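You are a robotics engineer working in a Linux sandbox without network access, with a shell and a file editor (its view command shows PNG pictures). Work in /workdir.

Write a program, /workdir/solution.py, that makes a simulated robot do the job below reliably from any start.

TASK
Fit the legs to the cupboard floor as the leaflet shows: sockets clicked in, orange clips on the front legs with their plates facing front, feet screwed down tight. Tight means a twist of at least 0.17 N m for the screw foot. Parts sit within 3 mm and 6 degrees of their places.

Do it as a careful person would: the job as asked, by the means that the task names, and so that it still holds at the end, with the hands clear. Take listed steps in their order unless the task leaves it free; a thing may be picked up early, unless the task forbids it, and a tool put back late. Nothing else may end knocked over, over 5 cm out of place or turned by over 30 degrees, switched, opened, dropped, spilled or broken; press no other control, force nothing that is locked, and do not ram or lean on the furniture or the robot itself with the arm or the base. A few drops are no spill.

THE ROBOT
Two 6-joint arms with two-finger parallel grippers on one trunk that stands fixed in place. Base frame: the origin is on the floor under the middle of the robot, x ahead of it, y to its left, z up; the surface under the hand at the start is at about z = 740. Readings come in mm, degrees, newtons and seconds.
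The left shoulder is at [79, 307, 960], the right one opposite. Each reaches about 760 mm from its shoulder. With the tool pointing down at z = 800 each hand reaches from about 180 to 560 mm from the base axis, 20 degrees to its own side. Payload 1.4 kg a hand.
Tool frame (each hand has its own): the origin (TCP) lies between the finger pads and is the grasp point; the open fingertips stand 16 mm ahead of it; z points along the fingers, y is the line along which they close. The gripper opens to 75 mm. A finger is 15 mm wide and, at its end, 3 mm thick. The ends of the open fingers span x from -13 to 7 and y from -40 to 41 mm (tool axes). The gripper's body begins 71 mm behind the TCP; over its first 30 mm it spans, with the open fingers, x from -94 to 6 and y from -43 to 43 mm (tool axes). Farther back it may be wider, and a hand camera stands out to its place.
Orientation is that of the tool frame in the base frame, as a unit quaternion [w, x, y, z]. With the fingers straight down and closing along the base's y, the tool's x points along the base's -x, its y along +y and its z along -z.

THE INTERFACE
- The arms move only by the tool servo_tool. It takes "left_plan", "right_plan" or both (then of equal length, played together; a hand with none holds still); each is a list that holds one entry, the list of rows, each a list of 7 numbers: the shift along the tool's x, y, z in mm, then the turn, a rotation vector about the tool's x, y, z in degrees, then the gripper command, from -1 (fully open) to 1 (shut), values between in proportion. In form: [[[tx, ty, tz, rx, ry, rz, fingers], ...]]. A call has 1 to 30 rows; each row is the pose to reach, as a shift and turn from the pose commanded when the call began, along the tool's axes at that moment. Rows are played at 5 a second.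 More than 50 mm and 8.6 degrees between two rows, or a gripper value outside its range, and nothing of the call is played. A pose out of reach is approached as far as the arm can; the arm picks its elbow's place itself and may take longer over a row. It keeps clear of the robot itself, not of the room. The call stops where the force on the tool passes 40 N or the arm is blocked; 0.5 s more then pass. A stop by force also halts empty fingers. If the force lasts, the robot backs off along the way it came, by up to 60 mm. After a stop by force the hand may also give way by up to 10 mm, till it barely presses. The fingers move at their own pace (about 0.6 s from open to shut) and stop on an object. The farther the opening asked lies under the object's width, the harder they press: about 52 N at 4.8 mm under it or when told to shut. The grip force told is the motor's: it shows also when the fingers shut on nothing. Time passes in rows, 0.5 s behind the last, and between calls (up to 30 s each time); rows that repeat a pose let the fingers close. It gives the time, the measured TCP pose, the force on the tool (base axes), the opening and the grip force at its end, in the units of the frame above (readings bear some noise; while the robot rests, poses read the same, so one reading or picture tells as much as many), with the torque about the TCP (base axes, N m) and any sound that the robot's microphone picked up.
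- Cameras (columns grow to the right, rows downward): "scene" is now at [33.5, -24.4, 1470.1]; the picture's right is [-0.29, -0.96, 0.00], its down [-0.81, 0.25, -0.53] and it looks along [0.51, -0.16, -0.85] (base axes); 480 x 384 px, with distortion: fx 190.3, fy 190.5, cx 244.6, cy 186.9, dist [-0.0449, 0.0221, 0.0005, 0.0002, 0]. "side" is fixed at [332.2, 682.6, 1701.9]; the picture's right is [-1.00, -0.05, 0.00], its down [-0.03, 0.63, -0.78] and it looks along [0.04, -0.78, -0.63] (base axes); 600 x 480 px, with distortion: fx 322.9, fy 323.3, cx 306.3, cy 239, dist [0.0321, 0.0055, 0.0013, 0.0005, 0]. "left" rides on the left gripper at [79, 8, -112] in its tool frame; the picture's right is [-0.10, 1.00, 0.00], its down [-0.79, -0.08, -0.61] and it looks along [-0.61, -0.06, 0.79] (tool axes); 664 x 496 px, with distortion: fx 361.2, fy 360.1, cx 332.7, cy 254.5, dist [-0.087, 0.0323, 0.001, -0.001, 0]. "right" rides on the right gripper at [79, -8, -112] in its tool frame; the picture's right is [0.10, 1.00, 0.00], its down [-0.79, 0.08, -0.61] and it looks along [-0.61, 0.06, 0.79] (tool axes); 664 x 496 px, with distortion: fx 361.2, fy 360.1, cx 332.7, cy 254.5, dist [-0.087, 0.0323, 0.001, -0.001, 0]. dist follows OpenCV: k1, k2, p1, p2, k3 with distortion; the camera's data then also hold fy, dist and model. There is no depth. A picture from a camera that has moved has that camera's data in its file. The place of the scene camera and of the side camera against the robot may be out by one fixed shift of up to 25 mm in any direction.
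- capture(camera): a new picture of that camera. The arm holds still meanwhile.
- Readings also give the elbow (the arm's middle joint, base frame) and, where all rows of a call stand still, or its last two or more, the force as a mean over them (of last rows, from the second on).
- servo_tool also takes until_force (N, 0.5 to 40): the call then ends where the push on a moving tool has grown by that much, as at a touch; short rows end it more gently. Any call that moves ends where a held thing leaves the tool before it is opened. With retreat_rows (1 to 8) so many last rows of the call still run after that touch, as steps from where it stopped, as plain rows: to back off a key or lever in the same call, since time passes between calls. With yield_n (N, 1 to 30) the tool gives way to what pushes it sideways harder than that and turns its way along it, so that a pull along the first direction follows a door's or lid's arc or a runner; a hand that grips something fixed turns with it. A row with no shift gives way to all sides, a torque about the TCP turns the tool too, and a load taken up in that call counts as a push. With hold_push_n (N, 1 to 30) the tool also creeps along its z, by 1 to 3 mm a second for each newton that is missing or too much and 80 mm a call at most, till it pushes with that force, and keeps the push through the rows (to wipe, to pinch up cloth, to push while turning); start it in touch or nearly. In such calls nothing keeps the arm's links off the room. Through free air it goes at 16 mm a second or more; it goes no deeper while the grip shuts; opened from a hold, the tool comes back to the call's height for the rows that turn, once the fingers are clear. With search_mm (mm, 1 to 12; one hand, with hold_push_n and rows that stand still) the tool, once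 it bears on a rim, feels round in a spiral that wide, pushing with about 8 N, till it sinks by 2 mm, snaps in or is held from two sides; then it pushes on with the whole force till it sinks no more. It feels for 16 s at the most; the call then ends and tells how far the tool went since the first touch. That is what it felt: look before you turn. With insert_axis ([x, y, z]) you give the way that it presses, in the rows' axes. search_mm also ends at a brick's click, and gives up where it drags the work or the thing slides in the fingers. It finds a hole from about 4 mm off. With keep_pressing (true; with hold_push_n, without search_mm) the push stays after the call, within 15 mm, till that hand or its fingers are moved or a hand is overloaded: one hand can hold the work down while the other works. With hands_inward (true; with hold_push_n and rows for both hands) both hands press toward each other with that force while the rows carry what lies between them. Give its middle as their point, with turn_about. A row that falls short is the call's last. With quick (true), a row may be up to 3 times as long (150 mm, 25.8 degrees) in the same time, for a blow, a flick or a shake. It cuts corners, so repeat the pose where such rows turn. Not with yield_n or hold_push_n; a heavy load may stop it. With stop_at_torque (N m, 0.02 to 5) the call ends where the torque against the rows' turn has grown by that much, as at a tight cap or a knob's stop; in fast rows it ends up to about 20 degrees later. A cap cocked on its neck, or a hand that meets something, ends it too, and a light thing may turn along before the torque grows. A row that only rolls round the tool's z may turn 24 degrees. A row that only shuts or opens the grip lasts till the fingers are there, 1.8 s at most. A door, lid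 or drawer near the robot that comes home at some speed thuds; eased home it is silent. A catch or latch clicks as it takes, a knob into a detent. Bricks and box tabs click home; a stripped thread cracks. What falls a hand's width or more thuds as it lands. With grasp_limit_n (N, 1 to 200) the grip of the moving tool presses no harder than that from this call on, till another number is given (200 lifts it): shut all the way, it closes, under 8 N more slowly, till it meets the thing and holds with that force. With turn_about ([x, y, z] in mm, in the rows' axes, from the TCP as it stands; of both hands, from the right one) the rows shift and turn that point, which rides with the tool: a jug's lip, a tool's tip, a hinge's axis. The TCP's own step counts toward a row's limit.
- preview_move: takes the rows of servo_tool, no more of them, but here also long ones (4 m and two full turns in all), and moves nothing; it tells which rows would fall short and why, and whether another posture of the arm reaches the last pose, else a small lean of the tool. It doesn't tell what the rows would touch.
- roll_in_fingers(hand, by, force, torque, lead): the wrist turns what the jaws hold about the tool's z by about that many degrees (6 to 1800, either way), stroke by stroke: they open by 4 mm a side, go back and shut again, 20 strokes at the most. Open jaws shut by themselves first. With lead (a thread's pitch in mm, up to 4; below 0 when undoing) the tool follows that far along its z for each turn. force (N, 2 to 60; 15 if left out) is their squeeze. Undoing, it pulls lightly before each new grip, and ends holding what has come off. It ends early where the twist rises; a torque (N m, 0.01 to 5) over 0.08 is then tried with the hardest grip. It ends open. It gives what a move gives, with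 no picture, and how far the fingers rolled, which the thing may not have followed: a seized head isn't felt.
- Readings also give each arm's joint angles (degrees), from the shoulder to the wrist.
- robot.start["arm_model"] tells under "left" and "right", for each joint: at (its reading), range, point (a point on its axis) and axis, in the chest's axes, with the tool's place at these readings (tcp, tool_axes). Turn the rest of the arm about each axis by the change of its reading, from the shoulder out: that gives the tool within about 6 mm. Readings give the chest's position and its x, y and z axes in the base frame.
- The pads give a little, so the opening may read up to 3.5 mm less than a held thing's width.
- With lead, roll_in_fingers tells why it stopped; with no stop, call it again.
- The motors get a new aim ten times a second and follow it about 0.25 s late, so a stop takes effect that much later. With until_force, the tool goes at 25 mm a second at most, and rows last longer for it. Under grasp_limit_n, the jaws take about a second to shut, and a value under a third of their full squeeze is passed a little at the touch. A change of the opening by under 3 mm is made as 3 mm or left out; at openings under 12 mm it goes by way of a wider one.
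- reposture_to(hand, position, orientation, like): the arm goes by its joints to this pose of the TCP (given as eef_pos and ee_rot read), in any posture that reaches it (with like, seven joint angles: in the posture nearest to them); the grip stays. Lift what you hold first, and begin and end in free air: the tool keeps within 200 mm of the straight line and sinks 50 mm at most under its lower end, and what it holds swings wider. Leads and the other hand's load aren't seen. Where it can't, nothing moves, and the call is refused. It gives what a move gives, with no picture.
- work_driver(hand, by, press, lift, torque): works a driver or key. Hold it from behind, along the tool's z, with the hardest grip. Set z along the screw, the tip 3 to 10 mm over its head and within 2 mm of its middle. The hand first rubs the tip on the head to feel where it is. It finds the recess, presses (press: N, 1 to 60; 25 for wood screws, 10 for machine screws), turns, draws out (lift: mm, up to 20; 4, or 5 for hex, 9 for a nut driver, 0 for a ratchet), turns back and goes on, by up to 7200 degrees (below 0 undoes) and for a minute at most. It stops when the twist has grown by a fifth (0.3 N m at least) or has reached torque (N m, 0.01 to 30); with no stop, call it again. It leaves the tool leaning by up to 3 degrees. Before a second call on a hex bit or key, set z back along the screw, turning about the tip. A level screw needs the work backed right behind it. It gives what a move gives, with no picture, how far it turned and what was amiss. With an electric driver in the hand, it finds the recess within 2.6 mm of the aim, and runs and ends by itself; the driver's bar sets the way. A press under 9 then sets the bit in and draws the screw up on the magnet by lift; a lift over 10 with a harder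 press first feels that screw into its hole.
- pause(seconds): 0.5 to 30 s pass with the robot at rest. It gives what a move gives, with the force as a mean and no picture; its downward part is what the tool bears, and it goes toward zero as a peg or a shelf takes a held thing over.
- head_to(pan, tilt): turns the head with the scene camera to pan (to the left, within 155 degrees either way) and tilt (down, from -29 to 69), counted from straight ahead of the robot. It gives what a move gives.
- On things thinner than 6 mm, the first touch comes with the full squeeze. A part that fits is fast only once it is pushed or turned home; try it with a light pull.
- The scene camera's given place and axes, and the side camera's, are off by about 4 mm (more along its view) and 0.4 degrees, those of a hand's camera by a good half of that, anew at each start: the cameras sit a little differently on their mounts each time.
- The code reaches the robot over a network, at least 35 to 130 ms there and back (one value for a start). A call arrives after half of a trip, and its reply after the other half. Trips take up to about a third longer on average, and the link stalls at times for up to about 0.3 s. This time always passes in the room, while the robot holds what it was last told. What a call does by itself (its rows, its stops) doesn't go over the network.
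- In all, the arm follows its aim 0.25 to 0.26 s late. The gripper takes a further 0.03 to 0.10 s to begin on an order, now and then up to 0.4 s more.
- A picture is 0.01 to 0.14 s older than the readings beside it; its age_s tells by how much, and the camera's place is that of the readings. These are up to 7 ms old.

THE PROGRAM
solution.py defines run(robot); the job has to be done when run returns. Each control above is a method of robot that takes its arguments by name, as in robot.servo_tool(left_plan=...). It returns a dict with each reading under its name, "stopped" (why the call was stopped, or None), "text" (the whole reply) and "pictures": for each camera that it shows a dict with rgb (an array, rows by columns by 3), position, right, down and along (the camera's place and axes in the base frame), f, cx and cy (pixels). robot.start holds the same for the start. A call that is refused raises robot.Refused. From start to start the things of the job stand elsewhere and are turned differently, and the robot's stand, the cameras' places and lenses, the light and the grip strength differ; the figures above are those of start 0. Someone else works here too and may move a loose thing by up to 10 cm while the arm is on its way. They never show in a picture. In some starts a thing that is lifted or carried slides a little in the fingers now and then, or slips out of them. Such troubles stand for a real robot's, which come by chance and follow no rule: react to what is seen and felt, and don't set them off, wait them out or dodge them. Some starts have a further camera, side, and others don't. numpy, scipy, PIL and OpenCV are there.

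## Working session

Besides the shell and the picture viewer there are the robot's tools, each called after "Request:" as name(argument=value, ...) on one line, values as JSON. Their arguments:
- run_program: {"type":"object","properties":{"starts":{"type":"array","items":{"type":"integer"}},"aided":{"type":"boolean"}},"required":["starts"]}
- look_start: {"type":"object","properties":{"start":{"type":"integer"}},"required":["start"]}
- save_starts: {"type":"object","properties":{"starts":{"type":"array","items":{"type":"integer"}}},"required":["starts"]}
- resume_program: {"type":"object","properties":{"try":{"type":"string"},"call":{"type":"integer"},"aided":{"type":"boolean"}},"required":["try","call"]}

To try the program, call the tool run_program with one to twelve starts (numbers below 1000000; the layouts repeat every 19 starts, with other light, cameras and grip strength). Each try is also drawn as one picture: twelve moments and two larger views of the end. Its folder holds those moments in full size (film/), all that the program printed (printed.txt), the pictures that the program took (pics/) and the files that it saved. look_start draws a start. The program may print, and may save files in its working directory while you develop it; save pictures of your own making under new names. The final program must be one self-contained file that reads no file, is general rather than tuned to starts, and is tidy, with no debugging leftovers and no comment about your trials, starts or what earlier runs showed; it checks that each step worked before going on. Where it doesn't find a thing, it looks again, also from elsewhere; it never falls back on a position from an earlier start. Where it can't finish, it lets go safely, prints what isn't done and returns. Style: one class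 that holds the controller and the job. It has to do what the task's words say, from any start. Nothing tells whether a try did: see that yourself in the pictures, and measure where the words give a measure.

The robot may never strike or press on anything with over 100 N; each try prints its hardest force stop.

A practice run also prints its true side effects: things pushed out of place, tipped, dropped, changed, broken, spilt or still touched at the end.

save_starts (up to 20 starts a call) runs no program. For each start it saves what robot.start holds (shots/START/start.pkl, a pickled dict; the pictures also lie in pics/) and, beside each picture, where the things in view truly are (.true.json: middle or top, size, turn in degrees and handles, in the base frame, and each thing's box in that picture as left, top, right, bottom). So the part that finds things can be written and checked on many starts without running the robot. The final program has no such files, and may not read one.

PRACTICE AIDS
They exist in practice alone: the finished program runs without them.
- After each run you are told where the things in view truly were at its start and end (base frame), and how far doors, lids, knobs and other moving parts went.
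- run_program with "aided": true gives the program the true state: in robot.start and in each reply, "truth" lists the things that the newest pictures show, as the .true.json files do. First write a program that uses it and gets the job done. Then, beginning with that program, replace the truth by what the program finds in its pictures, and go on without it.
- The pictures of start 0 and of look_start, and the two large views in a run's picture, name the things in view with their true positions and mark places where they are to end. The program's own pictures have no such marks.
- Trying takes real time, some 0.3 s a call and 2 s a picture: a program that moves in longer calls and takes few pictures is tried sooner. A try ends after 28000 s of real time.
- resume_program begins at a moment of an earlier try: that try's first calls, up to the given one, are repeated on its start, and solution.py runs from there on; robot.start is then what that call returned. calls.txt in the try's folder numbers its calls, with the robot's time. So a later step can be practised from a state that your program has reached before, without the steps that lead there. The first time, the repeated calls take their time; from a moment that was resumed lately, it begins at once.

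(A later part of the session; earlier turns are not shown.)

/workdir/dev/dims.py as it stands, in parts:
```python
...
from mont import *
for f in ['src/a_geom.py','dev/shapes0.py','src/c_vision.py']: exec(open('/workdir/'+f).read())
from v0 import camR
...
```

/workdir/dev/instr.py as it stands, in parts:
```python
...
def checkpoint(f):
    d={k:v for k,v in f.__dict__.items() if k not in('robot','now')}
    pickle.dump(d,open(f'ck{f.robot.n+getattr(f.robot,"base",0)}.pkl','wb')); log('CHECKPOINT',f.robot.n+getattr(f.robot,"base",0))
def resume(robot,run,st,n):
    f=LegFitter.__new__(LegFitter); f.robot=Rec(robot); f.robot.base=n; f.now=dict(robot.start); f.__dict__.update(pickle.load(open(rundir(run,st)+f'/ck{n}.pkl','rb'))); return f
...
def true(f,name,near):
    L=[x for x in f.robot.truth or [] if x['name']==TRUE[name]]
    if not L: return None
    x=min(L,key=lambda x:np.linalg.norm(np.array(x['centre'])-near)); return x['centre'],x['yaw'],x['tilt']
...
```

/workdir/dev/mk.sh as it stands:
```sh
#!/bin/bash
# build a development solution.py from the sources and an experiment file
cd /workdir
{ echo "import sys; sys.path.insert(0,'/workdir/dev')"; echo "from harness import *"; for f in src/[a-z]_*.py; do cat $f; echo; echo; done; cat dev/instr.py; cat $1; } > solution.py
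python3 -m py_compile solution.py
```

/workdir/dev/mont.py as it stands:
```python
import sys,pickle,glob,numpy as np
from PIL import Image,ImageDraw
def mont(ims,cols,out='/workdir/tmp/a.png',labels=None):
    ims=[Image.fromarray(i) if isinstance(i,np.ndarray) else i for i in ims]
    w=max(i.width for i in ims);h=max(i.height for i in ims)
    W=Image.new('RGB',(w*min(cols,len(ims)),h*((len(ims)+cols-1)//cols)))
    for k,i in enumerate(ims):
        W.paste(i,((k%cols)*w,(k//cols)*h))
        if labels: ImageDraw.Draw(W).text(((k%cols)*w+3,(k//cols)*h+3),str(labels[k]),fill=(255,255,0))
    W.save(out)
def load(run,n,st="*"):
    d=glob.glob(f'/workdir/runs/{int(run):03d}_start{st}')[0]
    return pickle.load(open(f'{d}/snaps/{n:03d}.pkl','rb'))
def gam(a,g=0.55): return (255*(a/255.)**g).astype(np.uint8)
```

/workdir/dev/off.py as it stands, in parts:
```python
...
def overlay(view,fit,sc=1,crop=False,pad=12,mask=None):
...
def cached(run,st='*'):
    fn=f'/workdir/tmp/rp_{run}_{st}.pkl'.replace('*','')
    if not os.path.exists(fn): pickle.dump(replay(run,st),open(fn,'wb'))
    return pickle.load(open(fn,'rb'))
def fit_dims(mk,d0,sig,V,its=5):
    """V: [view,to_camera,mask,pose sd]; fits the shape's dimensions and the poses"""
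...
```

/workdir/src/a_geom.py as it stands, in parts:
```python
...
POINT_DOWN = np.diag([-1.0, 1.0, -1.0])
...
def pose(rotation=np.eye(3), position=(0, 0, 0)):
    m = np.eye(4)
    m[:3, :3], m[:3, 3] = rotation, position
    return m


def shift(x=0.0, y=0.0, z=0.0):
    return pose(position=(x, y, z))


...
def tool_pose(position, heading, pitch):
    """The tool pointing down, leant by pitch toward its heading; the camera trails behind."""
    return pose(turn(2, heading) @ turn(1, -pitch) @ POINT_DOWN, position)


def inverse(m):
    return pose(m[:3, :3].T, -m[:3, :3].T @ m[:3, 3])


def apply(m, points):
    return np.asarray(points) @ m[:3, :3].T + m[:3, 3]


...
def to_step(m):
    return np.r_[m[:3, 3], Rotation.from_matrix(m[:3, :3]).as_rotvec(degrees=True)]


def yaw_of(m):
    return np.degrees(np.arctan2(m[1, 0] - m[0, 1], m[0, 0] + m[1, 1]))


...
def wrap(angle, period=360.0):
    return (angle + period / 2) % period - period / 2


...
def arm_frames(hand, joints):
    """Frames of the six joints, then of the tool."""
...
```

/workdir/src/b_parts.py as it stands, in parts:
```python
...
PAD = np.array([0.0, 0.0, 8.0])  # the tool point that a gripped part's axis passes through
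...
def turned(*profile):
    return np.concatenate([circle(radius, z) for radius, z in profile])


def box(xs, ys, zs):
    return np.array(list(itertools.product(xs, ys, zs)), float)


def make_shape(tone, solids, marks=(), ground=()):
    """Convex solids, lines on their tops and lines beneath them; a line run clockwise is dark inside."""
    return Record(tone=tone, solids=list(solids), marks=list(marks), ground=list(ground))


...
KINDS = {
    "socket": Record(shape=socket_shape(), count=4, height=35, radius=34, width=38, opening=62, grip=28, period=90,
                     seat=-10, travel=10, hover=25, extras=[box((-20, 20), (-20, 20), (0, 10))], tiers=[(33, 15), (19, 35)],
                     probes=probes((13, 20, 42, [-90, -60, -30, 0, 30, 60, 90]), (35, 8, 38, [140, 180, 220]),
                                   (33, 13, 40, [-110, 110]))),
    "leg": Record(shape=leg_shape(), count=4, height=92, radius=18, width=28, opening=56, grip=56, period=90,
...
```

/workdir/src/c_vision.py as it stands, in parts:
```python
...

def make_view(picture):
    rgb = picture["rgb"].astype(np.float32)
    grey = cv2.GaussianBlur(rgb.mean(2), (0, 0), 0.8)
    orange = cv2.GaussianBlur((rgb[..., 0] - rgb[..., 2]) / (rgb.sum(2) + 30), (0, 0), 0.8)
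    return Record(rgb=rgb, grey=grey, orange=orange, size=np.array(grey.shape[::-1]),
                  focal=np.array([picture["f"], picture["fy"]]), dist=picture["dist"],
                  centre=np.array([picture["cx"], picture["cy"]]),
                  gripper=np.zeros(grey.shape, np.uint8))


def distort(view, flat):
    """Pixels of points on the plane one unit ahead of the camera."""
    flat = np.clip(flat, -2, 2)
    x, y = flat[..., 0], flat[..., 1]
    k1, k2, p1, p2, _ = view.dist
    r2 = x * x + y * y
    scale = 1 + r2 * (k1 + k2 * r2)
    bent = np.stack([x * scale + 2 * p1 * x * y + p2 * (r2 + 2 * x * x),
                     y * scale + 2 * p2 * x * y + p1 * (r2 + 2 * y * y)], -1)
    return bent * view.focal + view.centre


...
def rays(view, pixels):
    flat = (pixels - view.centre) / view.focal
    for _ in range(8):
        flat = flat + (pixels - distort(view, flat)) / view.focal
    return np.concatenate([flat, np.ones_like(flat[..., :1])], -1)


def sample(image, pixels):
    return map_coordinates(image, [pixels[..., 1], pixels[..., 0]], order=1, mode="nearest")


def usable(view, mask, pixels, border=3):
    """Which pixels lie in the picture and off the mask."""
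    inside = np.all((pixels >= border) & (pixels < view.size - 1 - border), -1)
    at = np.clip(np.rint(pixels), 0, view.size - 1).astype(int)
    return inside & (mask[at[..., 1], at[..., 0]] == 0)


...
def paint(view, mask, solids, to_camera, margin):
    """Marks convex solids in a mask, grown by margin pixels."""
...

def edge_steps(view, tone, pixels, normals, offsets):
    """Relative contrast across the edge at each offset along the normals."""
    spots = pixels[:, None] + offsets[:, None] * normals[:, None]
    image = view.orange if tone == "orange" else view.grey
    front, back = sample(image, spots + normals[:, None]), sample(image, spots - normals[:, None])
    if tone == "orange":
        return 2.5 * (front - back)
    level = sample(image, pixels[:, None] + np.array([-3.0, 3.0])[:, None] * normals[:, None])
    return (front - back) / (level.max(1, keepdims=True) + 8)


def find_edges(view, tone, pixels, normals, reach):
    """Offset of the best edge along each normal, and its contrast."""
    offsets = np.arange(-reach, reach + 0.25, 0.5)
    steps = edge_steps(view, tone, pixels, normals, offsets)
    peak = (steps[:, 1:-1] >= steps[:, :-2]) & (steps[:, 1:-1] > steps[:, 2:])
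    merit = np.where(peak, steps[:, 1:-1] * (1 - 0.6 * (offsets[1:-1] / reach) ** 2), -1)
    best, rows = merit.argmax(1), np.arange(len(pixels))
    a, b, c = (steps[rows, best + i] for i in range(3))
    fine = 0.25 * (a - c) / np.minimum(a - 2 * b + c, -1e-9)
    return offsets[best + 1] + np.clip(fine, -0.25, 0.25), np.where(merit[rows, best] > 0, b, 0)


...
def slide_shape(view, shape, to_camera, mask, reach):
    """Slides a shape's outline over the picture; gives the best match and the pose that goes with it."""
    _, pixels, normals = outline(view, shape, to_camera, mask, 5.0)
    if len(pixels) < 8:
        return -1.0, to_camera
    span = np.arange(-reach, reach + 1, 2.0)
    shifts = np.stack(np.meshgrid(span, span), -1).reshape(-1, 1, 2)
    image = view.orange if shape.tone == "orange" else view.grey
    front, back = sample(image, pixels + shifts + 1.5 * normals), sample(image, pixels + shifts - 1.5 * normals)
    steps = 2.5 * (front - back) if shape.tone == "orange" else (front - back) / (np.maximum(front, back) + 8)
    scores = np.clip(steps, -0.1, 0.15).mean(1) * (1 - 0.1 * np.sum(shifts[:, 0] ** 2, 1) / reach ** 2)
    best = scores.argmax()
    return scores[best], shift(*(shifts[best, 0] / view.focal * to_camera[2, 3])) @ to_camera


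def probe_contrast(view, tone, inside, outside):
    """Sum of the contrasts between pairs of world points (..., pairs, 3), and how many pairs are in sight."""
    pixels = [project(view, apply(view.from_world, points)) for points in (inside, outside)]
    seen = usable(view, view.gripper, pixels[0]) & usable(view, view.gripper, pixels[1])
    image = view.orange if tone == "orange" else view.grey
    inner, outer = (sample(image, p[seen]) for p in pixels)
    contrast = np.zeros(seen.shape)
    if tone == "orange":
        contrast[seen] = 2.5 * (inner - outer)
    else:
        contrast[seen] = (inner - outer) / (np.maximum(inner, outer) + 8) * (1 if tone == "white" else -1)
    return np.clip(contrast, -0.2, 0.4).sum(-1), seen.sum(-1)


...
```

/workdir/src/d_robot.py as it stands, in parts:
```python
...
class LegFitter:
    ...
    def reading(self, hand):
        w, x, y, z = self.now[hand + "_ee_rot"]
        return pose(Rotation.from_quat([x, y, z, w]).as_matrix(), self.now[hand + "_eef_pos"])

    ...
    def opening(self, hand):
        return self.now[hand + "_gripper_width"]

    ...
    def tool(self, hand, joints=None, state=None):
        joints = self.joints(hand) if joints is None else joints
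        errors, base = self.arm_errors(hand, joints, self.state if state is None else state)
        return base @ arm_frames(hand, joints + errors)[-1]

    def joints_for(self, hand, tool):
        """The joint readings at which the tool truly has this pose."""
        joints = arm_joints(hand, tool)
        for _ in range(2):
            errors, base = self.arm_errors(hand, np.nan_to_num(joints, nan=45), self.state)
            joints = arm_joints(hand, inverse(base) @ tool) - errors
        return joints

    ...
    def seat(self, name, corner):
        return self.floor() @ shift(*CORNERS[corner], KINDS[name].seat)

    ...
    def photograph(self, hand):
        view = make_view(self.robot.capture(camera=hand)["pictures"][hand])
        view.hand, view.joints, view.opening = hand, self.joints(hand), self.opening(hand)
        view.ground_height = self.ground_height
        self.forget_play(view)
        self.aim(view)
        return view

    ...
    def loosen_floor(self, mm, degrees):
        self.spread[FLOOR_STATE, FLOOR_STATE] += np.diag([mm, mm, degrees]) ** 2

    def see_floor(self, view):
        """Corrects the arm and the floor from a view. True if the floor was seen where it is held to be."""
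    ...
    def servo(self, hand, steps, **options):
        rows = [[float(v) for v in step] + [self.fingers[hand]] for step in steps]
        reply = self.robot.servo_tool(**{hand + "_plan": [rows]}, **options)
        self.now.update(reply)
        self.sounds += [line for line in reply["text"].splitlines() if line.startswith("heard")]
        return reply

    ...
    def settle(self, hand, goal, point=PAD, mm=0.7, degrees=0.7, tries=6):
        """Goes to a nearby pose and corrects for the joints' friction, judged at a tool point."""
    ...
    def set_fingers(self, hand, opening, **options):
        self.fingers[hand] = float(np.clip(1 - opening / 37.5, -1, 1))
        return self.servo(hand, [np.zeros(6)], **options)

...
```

```bash
cd /workdir; cat runs/013*/log.txt | sed 's/\.0,/,/g' | cut -c1-330
```

```text
S start [347.5  30.8 882.5] -143 ([351, 27, 864.0], 18, 1) ([426, -79, 749.0], -91, 0) [-2.1, 1.5, 0.1] [-0.01, -0.01, 0.02] -90.3
  #2 t=193.6 servo l {'hold_push_n': 3, 'stop_at_torque': 0.3} F [1.9, -3.5, 6.9] Tz 0.15 w 48.5 50.3 | left hand out of reach, approached as far as the arm can: row 4 (row 4: joint 6 at its end (1 is at the shoulder); short by 0.0 mm and 3.0 degrees)
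S own [346.9  29.9 882.3] -169 ([351, 26, 864.0], -8, 1) ([426, -79, 749.0], -91, 0) [1.9, -3.5, 6.9] [-0.01, 0.29, 0.15] -116.5
  #4 t=194.4 servo l {'hold_push_n': 3, 'stop_at_torque': 0.3} F [0.5, -1.3, 6.3] Tz 0.16 w 48.5 49.8 | left hand out of reach, approached as far as the arm can: row 1 (row 1: joint 6 at its end (1 is at the shoulder); short by 0.0 mm and 8.0 degrees)
S own [346.8  30.  882.1] -169 ([351, 26, 864.0], -8, 1) ([426, -79, 749.0], -91, 0) [0.5, -1.3, 6.3] [-0.02, 0.24, 0.16] -116.5
  #6 t=195.2 servo l {'hold_push_n': 3, 'stop_at_torque': 0.3} F [0.9, -1.5, 6.1] Tz 0.1 w 48.5 49.7 | left hand out of reach, approached as far as the arm can: row 1 (row 1: joint 6 at its end (1 is at the shoulder); short by 0.0 mm and 8.0 degrees)
S own [346.8  30.  882.1] -169 ([351, 26, 864.0], -8, 1) ([426, -79, 749.0], -91, 0) [0.9, -1.5, 6.1] [0.03, 0.22, 0.1] -116.5
  #8 t=222.6 roll_ l {'hand': 'left', 'by': 180, 'force': 15, 'torque': 0.2, 'lead': 3} F [1.2, -1.3, 1.4] Tz 0.13 w 49.1 9.6 | fingers rolled: 3.0 strokes: 3 stopped: the arm has no room for the strokes
S roll [341.7  28.5 882.1] -170 ([352, 27, 864.0], -6, 0) ([426, -79, 749.0], -91, 0) [1.2, -1.3, 1.4] [0.02, 0.03, 0.13] -116.5
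  #10 t=250.1 roll_ l {'hand': 'left', 'by': 180, 'force': 15, 'torque': 0.2, 'lead': 3} F [-1.3, 0.8, -0.1] Tz 0.13 w 47.9 12.2 | fingers rolled: 3.0 strokes: 3 stopped: the arm has no room for the strokes
S roll [336.3  27.9 881.1] -171 ([352, 27, 864.0], -6, 0) ([426, -79, 749.0], -91, 0) [-1.3, 0.8, -0.1] [-0.01, -0.02, 0.13] -116.5
```

```bash
cd /workdir; cat > dev/x5.py <<'EOF'
def run(robot):
    f=resume(robot,11,13,132); hand='left'; part=f.held[hand]; corner=0
    def show(tag,pic=True):
        if pic: v=f.photograph(hand); f.loosen_floor(.5,.2); f.see_floor(v)
        P=f.tool(hand); e=apply(inverse(f.seat('foot',0)),apply(P,PAD))-[0,0,27]
        log('S',tag,e,round(yaw_of(P@pose(POINT_DOWN))),true(f,'foot',P[:3,3]) if pic else '',true(f,'floor',P[:3,3]) if pic else '',f.now[hand+'_contact_force'],'Tz',f.now[hand+'_ft_torque'][2],'j6',f.now[hand+'_joint angles'][-1])
    G=lambda h,z,p=0: tool_pose(apply(f.seat('foot',0),[0,0,27+z]),h,p)@shift(*-PAD)
    def rows(hs,zs,p=0):
        o=inverse(f.reading(hand)); return [to_step(o@arm_frames(hand,f.joints_for(hand,G(h,z,p)))[-1]) for h,z in zip(hs,zs)]
    f.set_fingers(hand,64); f.held[hand]=None; part.corner=0; part.pose=shift(z=12)
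    z=12.5; h=-143; torque=.15
    for k in range(14):
        while h<10:
            h2=min(h+100,10); f.servo(hand,rows(np.linspace(h,h2,int((h2-h)/7)+2)[1:],[z]*30)); h=h2
        f.settle(hand,G(h,z),mm=1,tries=3); show('open')
        f.set_fingers(hand,0,grasp_limit_n=30); show('shut',False)
        hs=np.linspace(10,-140,22)[1:]
        r=f.servo(hand,rows(hs,[z]*30),hold_push_n=2,stop_at_torque=torque); show('turned',False)
        h=wrap(yaw_of(f.tool(hand)@pose(POINT_DOWN))+60)-60
        z=(apply(inverse(f.seat('foot',0)),apply(f.tool(hand),PAD))-[0,0,27])[2]+1
        if r['stopped']: torque+=.1
        f.servo(hand,[np.zeros(6)]*2,hold_push_n=1)
        f.set_fingers(hand,64)
        if 'crack' in str(f.sounds): break
EOF
dev/mk.sh dev/x5.py
```

```text
(no output)
```

Request:
resume_program(try="011_start13", call=132, aided=true)

```text
start 13: the program ran to its end; ended at 424 s after 119 calls; force stops 0; side effects: none; picture: runs/014_start13/film.png
truly, at the start (base frame, mm): cupboard floor middle [429.0, -76.0, 749.0], turned -92.0 degrees; cabinet leg middle [230.0, -224.0, 786.0], turned -139.0 degrees; cabinet leg middle [235.0, -157.0, 786.0], turned -72.0 degrees; cabinet leg middle [356.0, -287.0, 786.0], turned -94.0 degrees; cabinet leg middle [527.0, -314.0, 786.0], turned -83.0 degrees; plinth clip middle [270.0, -315.0, 748.0], turned -56.0 degrees; plinth clip middle [422.0, -294.0, 748.0], turned -127.0 degrees; leg socket middle [244.0, 159.0, 757.0], turned -42.0 degrees; screw foot middle [252.0, 251.0, 756.0], turned -167.0 degrees; leg socket middle [350.0, 171.0, 757.0], turned -100.0 degrees; screw foot middle [362.0, 263.0, 756.0], turned -168.0 degrees; leg socket middle [443.0, 153.0, 757.0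], turned -84.0 degrees; screw foot middle [550.0, 260.0, 756.0], turned -58.0 degrees; leg socket middle [528.0, 154.0, 757.0], turned -62.0 degrees; screw foot middle [442.0, 262.0, 756.0], turned 62.0 degrees; star knob middle [336.0, 440.0, 832.0], turned -90.0 degrees
truly, at the end (base frame, mm): cupboard floor middle [426.0, -79.0, 749.0], turned -91.0 degrees; cabinet leg middle [230.0, -224.0, 786.0], turned -139.0 degrees; cabinet leg middle [235.0, -157.0, 786.0], turned -72.0 degrees; cabinet leg middle [356.0, -287.0, 786.0], turned -94.0 degrees; cabinet leg middle [352.0, 27.0, 809.0], turned -1.0 degrees; plinth clip middle [270.0, -315.0, 748.0], turned -56.0 degrees; plinth clip middle [345.0, 25.0, 807.0], turned -75.0 degrees; leg socket middle [244.0, 159.0, 757.0], turned -42.0 degrees; screw foot middle [252.0, 251.0, 756.0], turned -167.0 degrees; leg socket middle [350.0, 171.0, 757.0], turned -100.0 degrees; screw foot middle [352.0, 27.0, 854.0], turned -158.0 degrees; leg socket middle [352.0, 28.0, 766.0], turned -91.0 degrees; screw foot middle [550.0, 260.0, 756.0], turned -58.0 degrees; leg socket middle [528.0, 154.0, 757.0], turned -62.0 degrees; screw foot middle [442.0, 262.0, 756.0], turned 62.0 degrees; cupboard legs leaflet middle [744.0, -14.0, 873.0], turned -94.0 degrees
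```

```bash
cd /workdir; cat runs/014*/log.txt | grep "^S\|heard\|stopped\|reach" | grep -v "S shut" | sed 's/\.0,/,/g; s/.*| /   | /' | cut -c1-200
```

```text
S open [-0.3 -1.  12.1] 10 ([353, 28, 864.0], 18, 0) ([426, -79, 749.0], -91, 0) [2.9, -2, -0.4] Tz -0.02 j6 50.8
S turned [ 0.1 -0.5 11.7] -139   [3.3, -3.6, 4.2] Tz 0.06 j6 -87.3
S open [-0.3 -0.6 12.3] 10 ([352, 27, 862.0], -131, 0) ([426, -79, 749.0], -91, 0) [-2.5, 1, -0.5] Tz -0.02 j6 50.9
S turned [-0.1 -0.9 11.4] -140   [1.2, -3.1, 5.8] Tz 0.07 j6 -87.3
S open [ 0.2 -0.  11.9] 10 ([352, 28, 861.0], 80, 0) ([426, -79, 749.0], -91, 0) [0.1, 0.7, -0.9] Tz 0.03 j6 50.9
S turned [-0.2 -0.5 10.6] -140   [0.1, -1.3, 5.1] Tz 0.08 j6 -87.8
S open [-0.7 -0.1 12.4] 10 ([352, 28, 859.0], -70, 0) ([426, -79, 749.0], -91, 0) [2.7, -1.3, -1.0] Tz -0.04 j6 51.0
S turned [ 0.7 -1.8 12.3] -140   [2.1, -2.9, 5.8] Tz 0.08 j6 -87.4
S open [-0.4  0.3 13.5] 10 ([352, 28, 857.0], 141, 0) ([426, -79, 749.0], -91, 0) [4.2, -4.7, -0.3] Tz -0.01 j6 51.0
S turned [-0.3 -1.1 14.1] -139   [2, -1.5, 3.8] Tz 0.05 j6 -87.4
S open [-0.6  0.4 15.2] 10 ([352, 28, 856.0], -8, 0) ([426, -79, 749.0], -91, 0) [3.3, -2.6, 0.8] Tz -0.01 j6 50.9
S turned [-0.6 -0.3 15.5] -139   [1.4, -3.3, 2.7] Tz 0.11 j6 -87.2
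S open [ 0.9 -0.6 17.2] 10 ([352, 28, 854.0], -157, 0) ([426, -79, 749.0], -91, 0) [1.4, -1.3, -0.4] Tz -0.02 j6 50.8
S turned [ 0.7  6.1 16.4] -140   [3.6, -2, 4.6] Tz 0.05 j6 -87.9
S open [-0.   0.7 17.5] 10 ([352, 27, 854.0], -157, 0) ([426, -79, 749.0], -91, 0) [-5.4, 3.4, -0.5] Tz 0.04 j6 50.8
S turned [-1.3  4.7 16.8] -140   [3, -2.8, 4.1] Tz 0.07 j6 -87.8
S open [ 0.4 -0.1 18. ] 10 ([352, 28, 854.0], -157, 0) ([426, -79, 749.0], -91, 0) [-1, -0.1, -1.0] Tz 0.0 j6 51.1
S turned [ 0.   5.6 16.8] -140   [4.2, -4.2, 4.8] Tz 0.08 j6 -87.8
S open [-0.1 -1.  17.5] 10 ([352, 28, 854.0], -157, 0) ([426, -79, 749.0], -91, 0) [3.7, -2, 0.0] Tz 0.02 j6 50.8
S turned [ 0.9  6.6 16.8] -140   [3.4, -3.2, 3.5] Tz 0.07 j6 -88.3
S open [-0.1 -0.3 17.4] 10 ([352, 28, 854.0], -157, 0) ([426, -79, 749.0], -91, 0) [2.6, -2.2, 0.5] Tz 0.0 j6 50.8
S turned [-1.3  4.4 16.3] -140   [-1.7, 4, 2.6] Tz 0.07 j6 -87.9
S open [-0.5  1.1 18.4] 10 ([352, 28, 854.0], -156, 0) ([426, -79, 749.0], -91, 0) [-3, 2.2, -0.3] Tz -0.03 j6 50.8
S turned [ 0.2  5.7 16.7] -140   [0.3, 0.6, 3.6] Tz -0.03 j6 -87.7
S open [ 0.6 -1.2 17.6] 10 ([352, 28, 854.0], -157, 0) ([426, -79, 749.0], -91, 0) [1, -0.3, 0.7] Tz -0.02 j6 51.0
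S turned [ 1.4  0.8 17.3] -140   [2.8, -4.8, 5.0] Tz 0.06 j6 -87.7
S open [-1.  -0.1 17.6] 10 ([353, 27, 854.0], -157, 1) ([426, -79, 749.0], -91, 0) [2.4, -2.2, 0.7] Tz -0.01 j6 51.1
S turned [ 0.4  4.9 16.8] -140   [2.4, -3.7, 5.0] Tz 0.02 j6 -87.6
```

```bash
cd /workdir; python3 - <<'EOF'
import pickle
f=open('runs/014_start13/calls.pkl','rb');C=[]
while True:
    try:C.append(pickle.load(f))
    except EOFError:break
for n,k,o in C:
    if n=='capture':
        print(o['clock'],[(x['name'][-4:],x['centre'],x['yaw'],x['tilt']) for x in o['truth'] if abs(x['centre'][0]-350)<15 and abs(x['centre'][1]-27)<10 and 'foot' not in x['name']])
print([ (o['left_gripper_width'],o['left_grasp_force']) for n,k,o in C if 'stop_at_torque' in k])
import sys; sys.path.insert(0,'dev')
from mont import *
P=sorted(glob.glob('runs/014_start13/pics/*left.png'))
mont([Image.open(P[i]).rotate(180).crop((150,150,550,496)) for i in (1,7,14)]+[Image.open(glob.glob('start0/pics/000_right.png')[0]).rotate(180).resize((400,300))],4)
EOF
```

```text
Traceback (most recent call last):
  File "<stdin>", line 8, in <module>
KeyError: 'clock'
```

View /workdir/tmp/a.png

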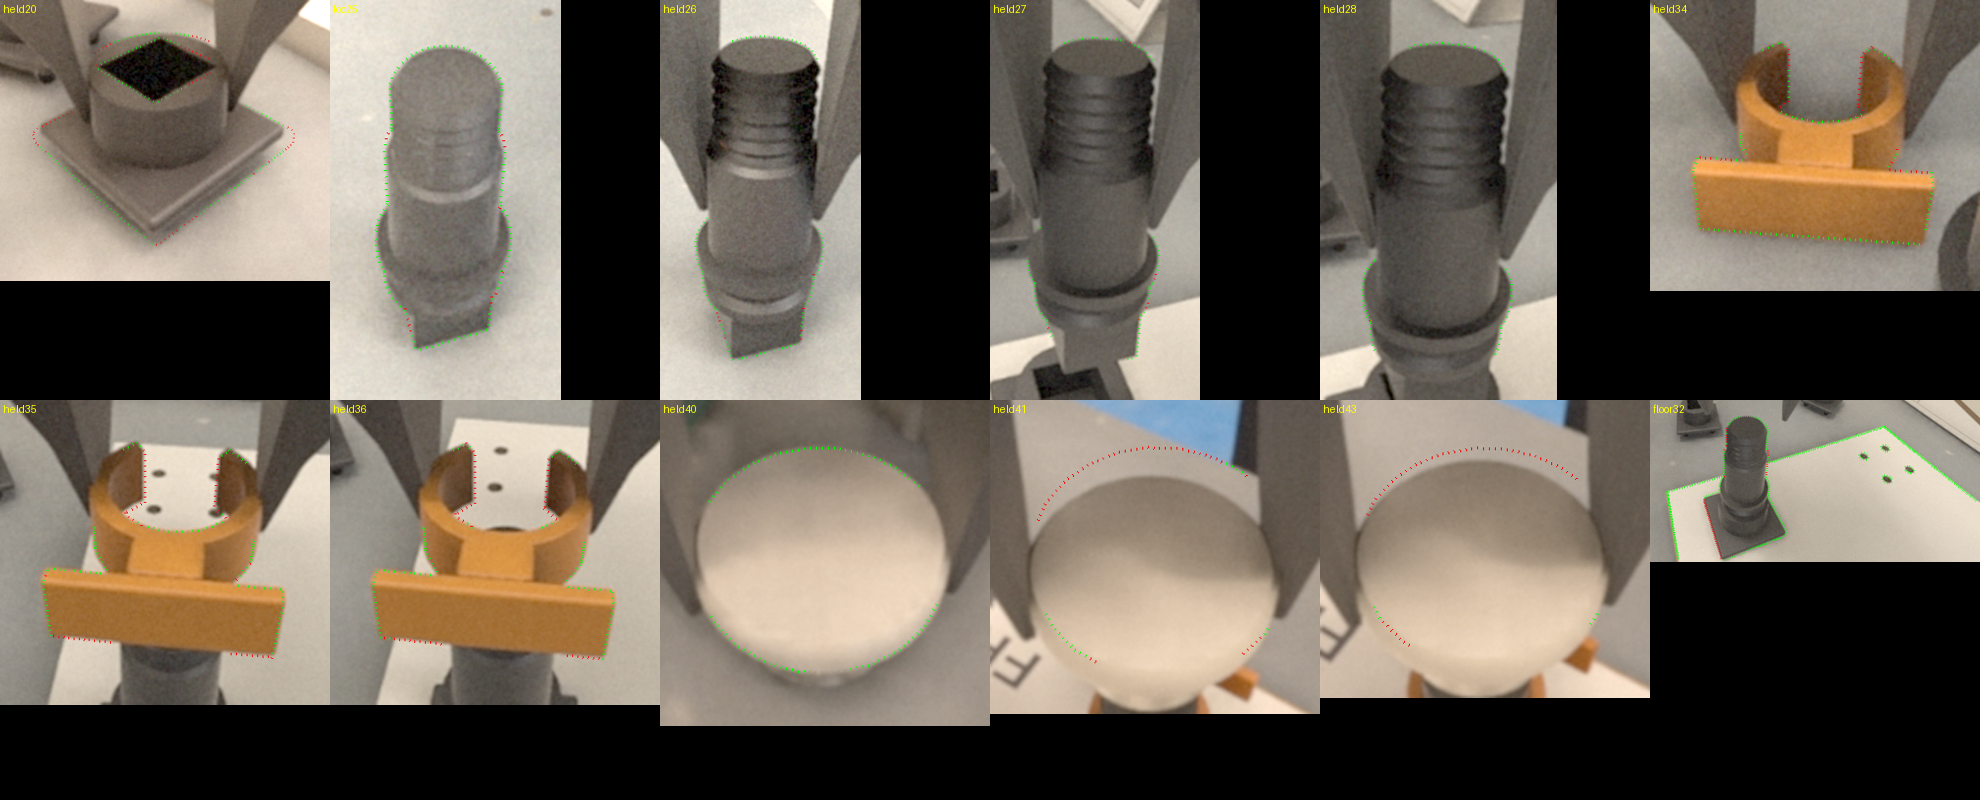

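```bash
cd /workdir; python3 - <<'EOF'
import pickle
f=open('runs/014_start13/calls.pkl','rb');C=[]
while True:
    try:C.append(pickle.load(f))
    except EOFError:break
for n,k,o in C:
    if n=='capture':
        print([(x['name'][-4:],x['centre'][2],x['yaw'],x['tilt']) for x in o['truth'] if abs(x['centre'][0]-350)<15 and abs(x['centre'][1]-27)<10 and 'foot' not in x['name']])
print([ (o['left_gripper_width'],o['left_grasp_force']) for n,k,o in C if 'stop_at_torque' in k])
EOF
```

```text
[(' leg', 809.0, -1.0, 0), ('clip', 807.0, -91.0, 0), ('cket', 765.0, -91.0, 0)]
[(' leg', 809.0, -2.0, 0), ('clip', 807.0, -92.0, 0), ('cket', 765.0, -91.0, 0)]
[(' leg', 809.0, -2.0, 0), ('clip', 807.0, -92.0, 0), ('cket', 765.0, -91.0, 0)]
[(' leg', 809.0, -3.0, 0), ('clip', 807.0, -93.0, 0), ('cket', 765.0, -91.0, 0)]
[(' leg', 809.0, -3.0, 0), ('clip', 807.0, -93.0, 0), ('cket', 765.0, -91.0, 0)]
[(' leg', 809.0, -2.0, 0), ('clip', 807.0, -92.0, 0), ('cket', 765.0, -91.0, 0)]
[(' leg', 809.0, -2.0, 0), ('clip', 807.0, -92.0, 0), ('cket', 765.0, -91.0, 0)]
[(' leg', 809.0, -1.0, 0), ('clip', 807.0, -89.0, 0), ('cket', 765.0, -91.0, 0)]
[(' leg', 809.0, -1.0, 0), ('clip', 807.0, -88.0, 0), ('cket', 765.0, -91.0, 0)]
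[(' leg', 809.0, -1.0, 0), ('clip', 807.0, -86.0, 0), ('cket', 765.0, -91.0, 0)]
[(' leg', 809.0, -1.0, 0), ('clip', 807.0, -84.0, 0), ('cket', 766.0, -91.0, 0)]
[(' leg', 809.0, -1.0, 0), ('clip', 807.0, -83.0, 0), ('cket', 766.0, -91.0, 0)]
[(' leg', 809.0, -1.0, 0), ('clip', 807.0, -81.0, 0), ('cket', 766.0, -91.0, 0)]
[(' leg', 809.0, -1.0, 1), ('clip', 807.0, -78.0, 1), ('cket', 766.0, -91.0, 1)]
[(48.5, 27.8), (48.5, 29.0), (48.7, 27.8), (48.3, 28.6), (48.5, 28.5), (48.7, 28.9), (0.0, 38.7), (0.0, 29.7), (0.0, 23.5), (0.0, 38.4), (0.0, 17.0), (0.0, 19.9), (0.0, 0.1), (0.0, 26.3)]
```

```bash
cd /workdir; cat > dev/x5.py <<'EOF'
def run(robot):
    f=resume(robot,11,13,132); hand='left'; part=f.held[hand]; corner=0
    def show(tag,pic=True):
        if pic: v=f.photograph(hand); f.loosen_floor(.5,.2); f.see_floor(v)
        P=f.tool(hand); e=apply(inverse(f.seat('foot',0)),apply(P,PAD))-[0,0,27]
        log('S',tag,e,round(yaw_of(P@pose(POINT_DOWN))),[true(f,n,P[:3,3])[:2] for n in('foot','floor')]+[true(f,n,P[:3,3])[1] for n in('leg','clip')] if pic else '',f.now[hand+'_contact_force'],'Tz',f.now[hand+'_ft_torque'][2],f.opening(hand),f.now[hand+'_grasp_force'],f.robot.n)
    G=lambda h,z,p=0: tool_pose(apply(f.seat('foot',0),[0,0,27+z]),h,p)@shift(*-PAD)
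    def rows(hs,zs,p=0):
        o=inverse(f.reading(hand)); return [to_step(o@arm_frames(hand,f.joints_for(hand,G(h,z,p)))[-1]) for h,z in zip(hs,zs)]
    head=lambda: wrap(yaw_of(f.tool(hand)@pose(POINT_DOWN))+50)-50
    f.set_fingers(hand,64); f.held[hand]=None; part.corner=0; part.pose=shift(z=12)
    z=11.5
    def back(to):
        h=head(); f.servo(hand,rows(np.linspace(h,to,int(abs(to-h)/22)+2)[1:],[z]*30),quick=True); f.settle(hand,G(to,z),mm=1.2,tries=2)
    for k in range(14):
        back(30)
        if k%2==0: show('open')
        f.set_fingers(hand,0,grasp_limit_n=10)
        hs=np.linspace(30,-140,23)[1:]
        r=f.servo(hand,rows(hs,z+(hs-30)/90),stop_at_torque=.15); show('turned',bool(r['stopped']))
        z+=(head()-30)/90
        if r['stopped']: break
        f.set_fingers(hand,62)
    checkpoint(f)
    for grip in (6,10,15,22,30,50):
        f.set_fingers(hand,62); back(0); f.set_fingers(hand,0,grasp_limit_n=grip)
        for j in range(3):
            f.servo(hand,rows(head()-np.array([2,4,6.]),[z]*3)); show(f'grip {grip}',j==2)
        if 'crack' in str(f.sounds): break
EOF
dev/mk.sh dev/x5.py
```

```text
(no output)
```

Request:
resume_program(try="011_start13", call=132, aided=true)

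```text
start 13: the program ran to its end; ended at 337 s after 99 calls; force stops 0; side effects: lg foot is still touched; picture: runs/015_start13/film.png
truly, at the start (base frame, mm): cupboard floor middle [429.0, -76.0, 749.0], turned -92.0 degrees; cabinet leg middle [230.0, -224.0, 786.0], turned -139.0 degrees; cabinet leg middle [235.0, -157.0, 786.0], turned -72.0 degrees; cabinet leg middle [356.0, -287.0, 786.0], turned -94.0 degrees; cabinet leg middle [527.0, -314.0, 786.0], turned -83.0 degrees; plinth clip middle [270.0, -315.0, 748.0], turned -56.0 degrees; plinth clip middle [422.0, -294.0, 748.0], turned -127.0 degrees; leg socket middle [244.0, 159.0, 757.0], turned -42.0 degrees; screw foot middle [252.0, 251.0, 756.0], turned -167.0 degrees; leg socket middle [350.0, 171.0, 757.0], turned -100.0 degrees; screw foot middle [362.0, 263.0, 756.0], turned -168.0 degrees; leg socket middle [443.0, 153.0, 757.0], turned -84.0 degrees; screw foot middle [550.0, 260.0, 756.0], turned -58.0 degrees; leg socket middle [528.0, 154.0, 757.0], turned -62.0 degrees; screw foot middle [442.0, 262.0, 756.0], turned 62.0 degrees; star knob middle [336.0, 440.0, 832.0], turned -90.0 degrees
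truly, at the end (base frame, mm): cupboard floor middle [414.0, -88.0, 749.0], turned -99.0 degrees; cabinet leg middle [230.0, -224.0, 786.0], turned -139.0 degrees; cabinet leg middle [235.0, -157.0, 786.0], turned -72.0 degrees; cabinet leg middle [356.0, -287.0, 786.0], turned -94.0 degrees; cabinet leg middle [354.0, 26.0, 809.0], turned -13.0 degrees; plinth clip middle [270.0, -315.0, 748.0], turned -56.0 degrees; plinth clip middle [347.0, 29.0, 807.0], turned -107.0 degrees; leg socket middle [244.0, 159.0, 757.0], turned -42.0 degrees; screw foot middle [252.0, 251.0, 756.0], turned -167.0 degrees; leg socket middle [350.0, 171.0, 757.0], turned -100.0 degrees; screw foot middle [354.0, 26.0, 848.0], turned 6.0 degrees; leg socket middle [355.0, 27.0, 766.0], turned -99.0 degrees; screw foot middle [550.0, 260.0, 756.0], turned -58.0 degrees; leg socket middle [528.0, 154.0, 757.0], turned -62.0 degrees; screw foot middle [442.0, 262.0, 756.0], turned 62.0 degrees; cupboard legs leaflet middle [744.0, -14.0, 873.0], turned -94.0 degrees
```

```bash
cd /workdir; cat runs/015*/log.txt | grep "^S\|heard\|stopped\|reach\|CHECK" | grep -v "S shut" | sed 's/\.0,/,/g; s/.*| /   | /' | cut -c1-200
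```

```text
S open [-0.1 -0.7 12. ] 30 [([353, 28, 864.0], 18.0), ([426, -79, 749.0], -91.0), -1, -91.0] [-1.5, 0.4, -0.8] Tz -0.06 63.6 0.0 4
S turned [-0.4  0.3 10.3] -139  [-3.7, 4, 0.3] Tz 0.11 49.1 8.4 6
S turned [-0.2 -1.   8.5] -139  [1.7, -2.3, 3.2] Tz 0.08 49.1 9.8 11
S open [-0.9 -0.6  7.5] 30 [([352, 27, 860.0], 41.0), ([426, -79, 749.0], -91.0), -2, -92.0] [1.9, -1.8, -0.2] Tz -0.04 62.2 0.0 15
S turned [ 0.1 -1.4  6.5] -140  [1.9, -2.6, 3.5] Tz 0.08 48.9 9.3 17
S turned [-0.4 -0.8  4.8] -140  [3.2, -2.5, 1.7] Tz 0.03 48.9 10.8 22
S open [0.9 0.7 4.6] 30 [([352, 28, 856.0], 62.0), ([426, -79, 749.0], -91.0), -3, -93.0] [2, -2.5, 0.1] Tz 0.05 61.9 0.0 26
S turned [-0.6 -1.7  2.5] -139  [-0.2, 0.8, 2.0] Tz 0.08 48.9 12.7 28
S turned [ 0.1 -1.2  0.9] -140  [-0.5, 0.5, -0.3] Tz 0.1 48.9 9.4 33
S open [-1.3 -0.6 -0.2] 30 [([352, 28, 853.0], 85.0), ([426, -79, 749.0], -91.0), -2, -93.0] [2.3, -1.8, -0.6] Tz -0.03 61.9 0.0 37
S turned [ 0.  -1.4 -0.7] -140  [-2, 1.4, 4.1] Tz 0.08 48.9 10.5 39
S turned [-1.1 -1.1 -2.4] -139  [-2.8, 2.6, 2.0] Tz 0.11 48.9 9.7 44
S open [ 0.1  0.5 -4.4] 30 [([352, 28, 849.0], 107.0), ([426, -79, 749.0], -91.0), -2, -93.0] [0.8, -0.8, -0.9] Tz -0.02 61.9 0.1 48
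   | stopped in row 11 (left hand): the torque grew by the amount asked; the commanded pose is now the measured one
S turned [ 1.4  0.2 -3.8] -47 [([353, 27, 849.0], 31.0), ([426, -79, 749.0], -91.0), -2, -93.0] [-2.4, 2.1, 0.1] Tz 0.04 48.9 9.5 51
CHECKPOINT 183
S grip 6 [ 0.8 -0.5 -3.6] -5  [6.7, -3.7, 2.2] Tz 0.25 49.4 7.1 56
S grip 6 [ 0.1  0.4 -4.7] -10  [-5.9, 4.4, 0.6] Tz 0.16 49.4 7.5 57
S grip 6 [ 0.1  0.2 -4.2] -16 [([352, 28, 848.0], 28.0), ([426, -79, 749.0], -91.0), -4, -95.0] [-2.8, 2.3, -0.8] Tz 0.2 49.1 6.3 59
S grip 10 [ 0.5 -1.  -3.7] -4  [1.7, -2.3, 0.9] Tz 0.28 48.9 10.5 64
S grip 10 [ 0.5 -0.9 -3.6] -10  [3.7, -2.1, 2.5] Tz 0.35 48.9 10.0 65
S grip 10 [ 0.4 -0.2 -3.6] -16 [([353, 28, 848.0], 18.0), ([426, -79, 749.0], -91.0), -4, -96.0] [-5.8, 4.3, 1.7] Tz 0.3 49.1 10.0 67
S grip 15 [ 0.6 -0.8 -3.9] -5  [-3.8, 2.7, -1.2] Tz 0.18 48.9 9.5 72
S grip 15 [ 1.1  0.6 -4.1] -10  [4.7, -4.9, 2.6] Tz 0.36 48.9 9.8 73
S grip 15 [ 0.3  0.7 -4.4] -16 [([352, 28, 848.0], 15.0), ([426, -79, 749.0], -91.0), -4, -96.0] [-1.1, 0.3, 1.9] Tz 0.38 48.9 9.4 75
S grip 22 [ 1.9 -0.4 -3.6] -3  [6.8, -2.9, 0.9] Tz 0.4 48.9 18.6 80
S grip 22 [ 0.1 -0.3 -4.5] -9  [-4.9, 3.9, 0.4] Tz 0.34 48.7 19.5 81
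S grip 22 [ 0.7  1.2 -4.2] -14 [([353, 28, 848.0], 14.0), ([426, -79, 749.0], -91.0), -5, -98.0] [-5.2, 2.8, 0.6] Tz 0.63 48.5 19.1 83
S grip 30 [ 0.3 -0.6 -3.2] -4  [-2, 1.5, 0.2] Tz 0.35 48.9 28.3 88
S grip 30 [ 0.6 -0.1 -3.7] -8  [0.3, 0.1, 0.9] Tz 0.7 48.7 27.7 89
S grip 30 [ 0.5  0.8 -4.3] -13 [([352, 28, 849.0], 14.0), ([426, -79, 749.0], -91.0), -5, -99.0] [0.8, 0, 1.8] Tz 0.72 48.5 26.8 91
S grip 50 [ 1.2 -0.9 -3.7] -4  [4.6, -3.3, 1.7] Tz 0.28 48.5 49.8 96
S grip 50 [ 1.6 -0.5 -4.3] -6  [-4.8, 5.5, 1.6] Tz 1.0 48.5 49.7 97
S grip 50 [ 1.9 -1.9 -3.5] -13 [([354, 26, 848.0], 6.0), ([414, -88, 749.0], -99.0), -13, -107.0] [0.4, 0.6, 2.5] Tz 0.79 48.5 49.7 99
```

```bash
cd /workdir; python3 - <<'EOF'
p='src/c_vision.py'; s=open(p).read()
i=s.index("def make_view"); j=s.index("def distort")
s=s[:i]+'''def make_view(picture):
    rgb = cv2.GaussianBlur(picture["rgb"].astype(np.float32), (0, 0), 0.8)
    grey = rgb.mean(2)
    lit = rgb[grey > np.percentile(grey, 40)]
    rgb /= np.median(lit / (lit.mean(1, keepdims=True) + 1), 0)
    red, green, blue = rgb.transpose(2, 0, 1)
    return Record(grey=grey, orange=(red - blue) / np.median(lit), size=np.array(grey.shape[::-1]),
                  green=np.argwhere((green > 1.3 * red + 4) & (green > 1.03 * blue))[:, ::-1],
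                  focal=np.array([picture["f"], picture["fy"]]), dist=picture["dist"],
                  centre=np.array([picture["cx"], picture["cy"]]), gripper=np.zeros(grey.shape, np.uint8))


'''+s[j:]
i=s.index("def edge_steps"); j=s.index("def find_edges")
s=s[:i]+'''def contrast_of(view, tone, front, back):
    """How much brighter (for orange parts, more orange) the picture is at the front pixels than at the back."""
    if tone == "orange":
        return 0.6 * (sample(view.orange, front) - sample(view.orange, back))
    front, back = sample(view.grey, front), sample(view.grey, back)
    contrast = (front - back) / (np.maximum(front, back).max(-1, keepdims=True) + 8)
    return np.abs(contrast) if tone == "either" else contrast


'''+s[j:]
s=s.replace("""    steps = edge_steps(view, tone, pixels, normals, offsets)
""","""    spots = pixels[:, None] + offsets[:, None] * normals[:, None]
    steps = contrast_of(view, tone, spots + normals[:, None], spots - normals[:, None])
""")
s=s.replace("""    image = view.orange if shape.tone == "orange" else view.grey
    front, back = sample(image, pixels + shifts + 1.5 * normals), sample(image, pixels + shifts - 1.5 * normals)
    steps = 2.5 * (front - back) if shape.tone == "orange" else (front - back) / (np.maximum(front, back) + 8)
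""","""    spots = (pixels + shifts)[:, :, None]
    steps = contrast_of(view, shape.tone, spots + 1.5 * normals[:, None], spots - 1.5 * normals[:, None])[..., 0]
""")
i=s.index("""    image = view.orange if tone == "orange" else view.grey
    inner, outer"""); j=s.index("    return np.clip(contrast, -0.2, 0.4)")
s=s[:i]+"""    contrast = np.zeros(seen.shape)
    contrast[seen] = contrast_of(view, tone, *(p[seen][:, None] for p in pixels))[:, 0] * (-1 if tone == "dark" else 1)
"""+s[j:]
open(p,'w').write(s)
EOF
cat >> dev/off.py <<'EOF'
def fresh(R):
    """the cached views, remade with the present make_view"""
    for r in R.values():
        v=r.view; rgb=v.rgb
        w=make_view(dict(rgb=rgb,f=v.focal[0],fy=v.focal[1],cx=v.centre[0],cy=v.centre[1],dist=v.dist))
        for k in('grey','orange','green'): setattr(v,k,getattr(w,k))
    return R
EOF
cat > tmp/t10.py <<'EOF'
exec(open('/workdir/dev/off.py').read())
np.set_printoptions(precision=2)
A=fresh(cached(11,13));B=fresh(cached(11,16))
def clip(d):
    ri,ro,a0,nh,y0,y1,ph,h=d
    angles = np.radians(np.linspace(90+a0, 450-a0, 13))
    ring = [np.array([[r * np.cos(a), r * np.sin(a), z] for r in (ri, ro) for a in pair for z in (0, h)]) for pair in zip(angles, angles[1:])]
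    return make_shape("orange", ring + [box((-nh, nh), (-y0, -16), (0, h)), box((-ph, ph), (-y1, -y0), (0, h))])
V=[[R[n].view,R[n].held[1],R[n].view.gripper,np.array([3,3,3,2,2,2.])] for R,n in [(A,34),(A,35),(B,36),(B,37)]]
for R,n in [(A,33),(B,35)]:
    M=min((p[2] for p in R[n].parts if p[0]=='clip'),key=lambda M:np.linalg.norm(M[:3,3])); V.append([R[n].view,M,R[n].view.gripper,np.array([3,3,2,.5,.5,2.])])
d,S=fit_dims(clip,np.array([14.4,18.8,36,7.3,27,30.8,22,16]),np.array([.5,.5,4,1,1,1,.15,.3]),V)
for f in S: print(f.x)
ims=[overlay(v[0],f,2,True) for v,f in zip(V,S)]
def leg(d):
    sp,fl,z1,body,z2,col,c0,c1,th,top=d
    return make_shape("dark", [box((-sp, sp), (-sp, sp), (0, 20)), turned((fl, 20), (fl, z1), (14, z1+2)),
        turned((body, 24), (body, z2), (12.5, z2+2)), turned((col, c0), (col, c1)), turned((th, 72), (th, 90), (top, 92))])
V=[[R[n].view,R[n].held[1],R[n].view.gripper,np.array([3,3,3,2,2,4.])] for R,n in [(A,26),(B,28)]]
for R,n in [(A,25),(B,27)]:
    M=min((p[2] for p in R[n].parts if p[0]=='leg'),key=lambda M:np.linalg.norm(M[:2,3])); V.append([R[n].view,M,R[n].view.gripper,np.array([3,3,1,.5,.5,3.])])
r=A[32]; M=[p[2] for p in r.parts if p[0]=='leg' and p[1]==0][0]; V.append([r.view,M,paint(r.view,r.view.gripper.copy(),KINDS['socket'].shape.solids,M@shift(z=-15),3),np.array([1,1,.3,.5,.5,3.])])
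d,S=fit_dims(leg,np.array([10.5,16,24,14,70,17.5,32,36,12.1,10.7]),np.array([.5,.5,1,.3,1,.2,1,1,.3,.5]),V)
for f in S: print(f.x)
ims+=[overlay(v[0],f,2,True)[:520] for v,f in zip(V,S)]
mont(ims,6)
for R in (A,B):
    pts=[]
    for n in range(1,19):
        v=R[n].view; g=v.green[usable(v,v.gripper,v.green)]
        r=rays(v,g)@v.camera[:3,:3].T; r=r[r[:,2]<-.3]; p=v.camera[:3,3]+r*((748-v.camera[2,3])/r[:,2])[:,None]
        if len(p)>5: print(n,len(p),np.percentile(p[:,:2],[0,2,98,100],axis=0).T.round().tolist())
EOF
python3 tmp/t10.py
```

```text
Traceback (most recent call last):
  File "/workdir/tmp/t10.py", line 12, in <module>
    d,S=fit_dims(clip,np.array([14.4,18.8,36,7.3,27,30.8,22,16]),np.array([.5,.5,4,1,1,1,.15,.3]),V)
        ~~~~~~~~^^^^^^^^^^^^^^^^^^^^^^^^^^^^^^^^^^^^^^^^^^^^^^^^^^^^^^^^^^^^^^^^^^^^^^^^^^^^^^^^^^^^
  File "<string>", line 58, in fit_dims
  File "<string>", line 55, in res
AttributeError: 'types.SimpleNamespace' object has no attribute 'pixels'
```

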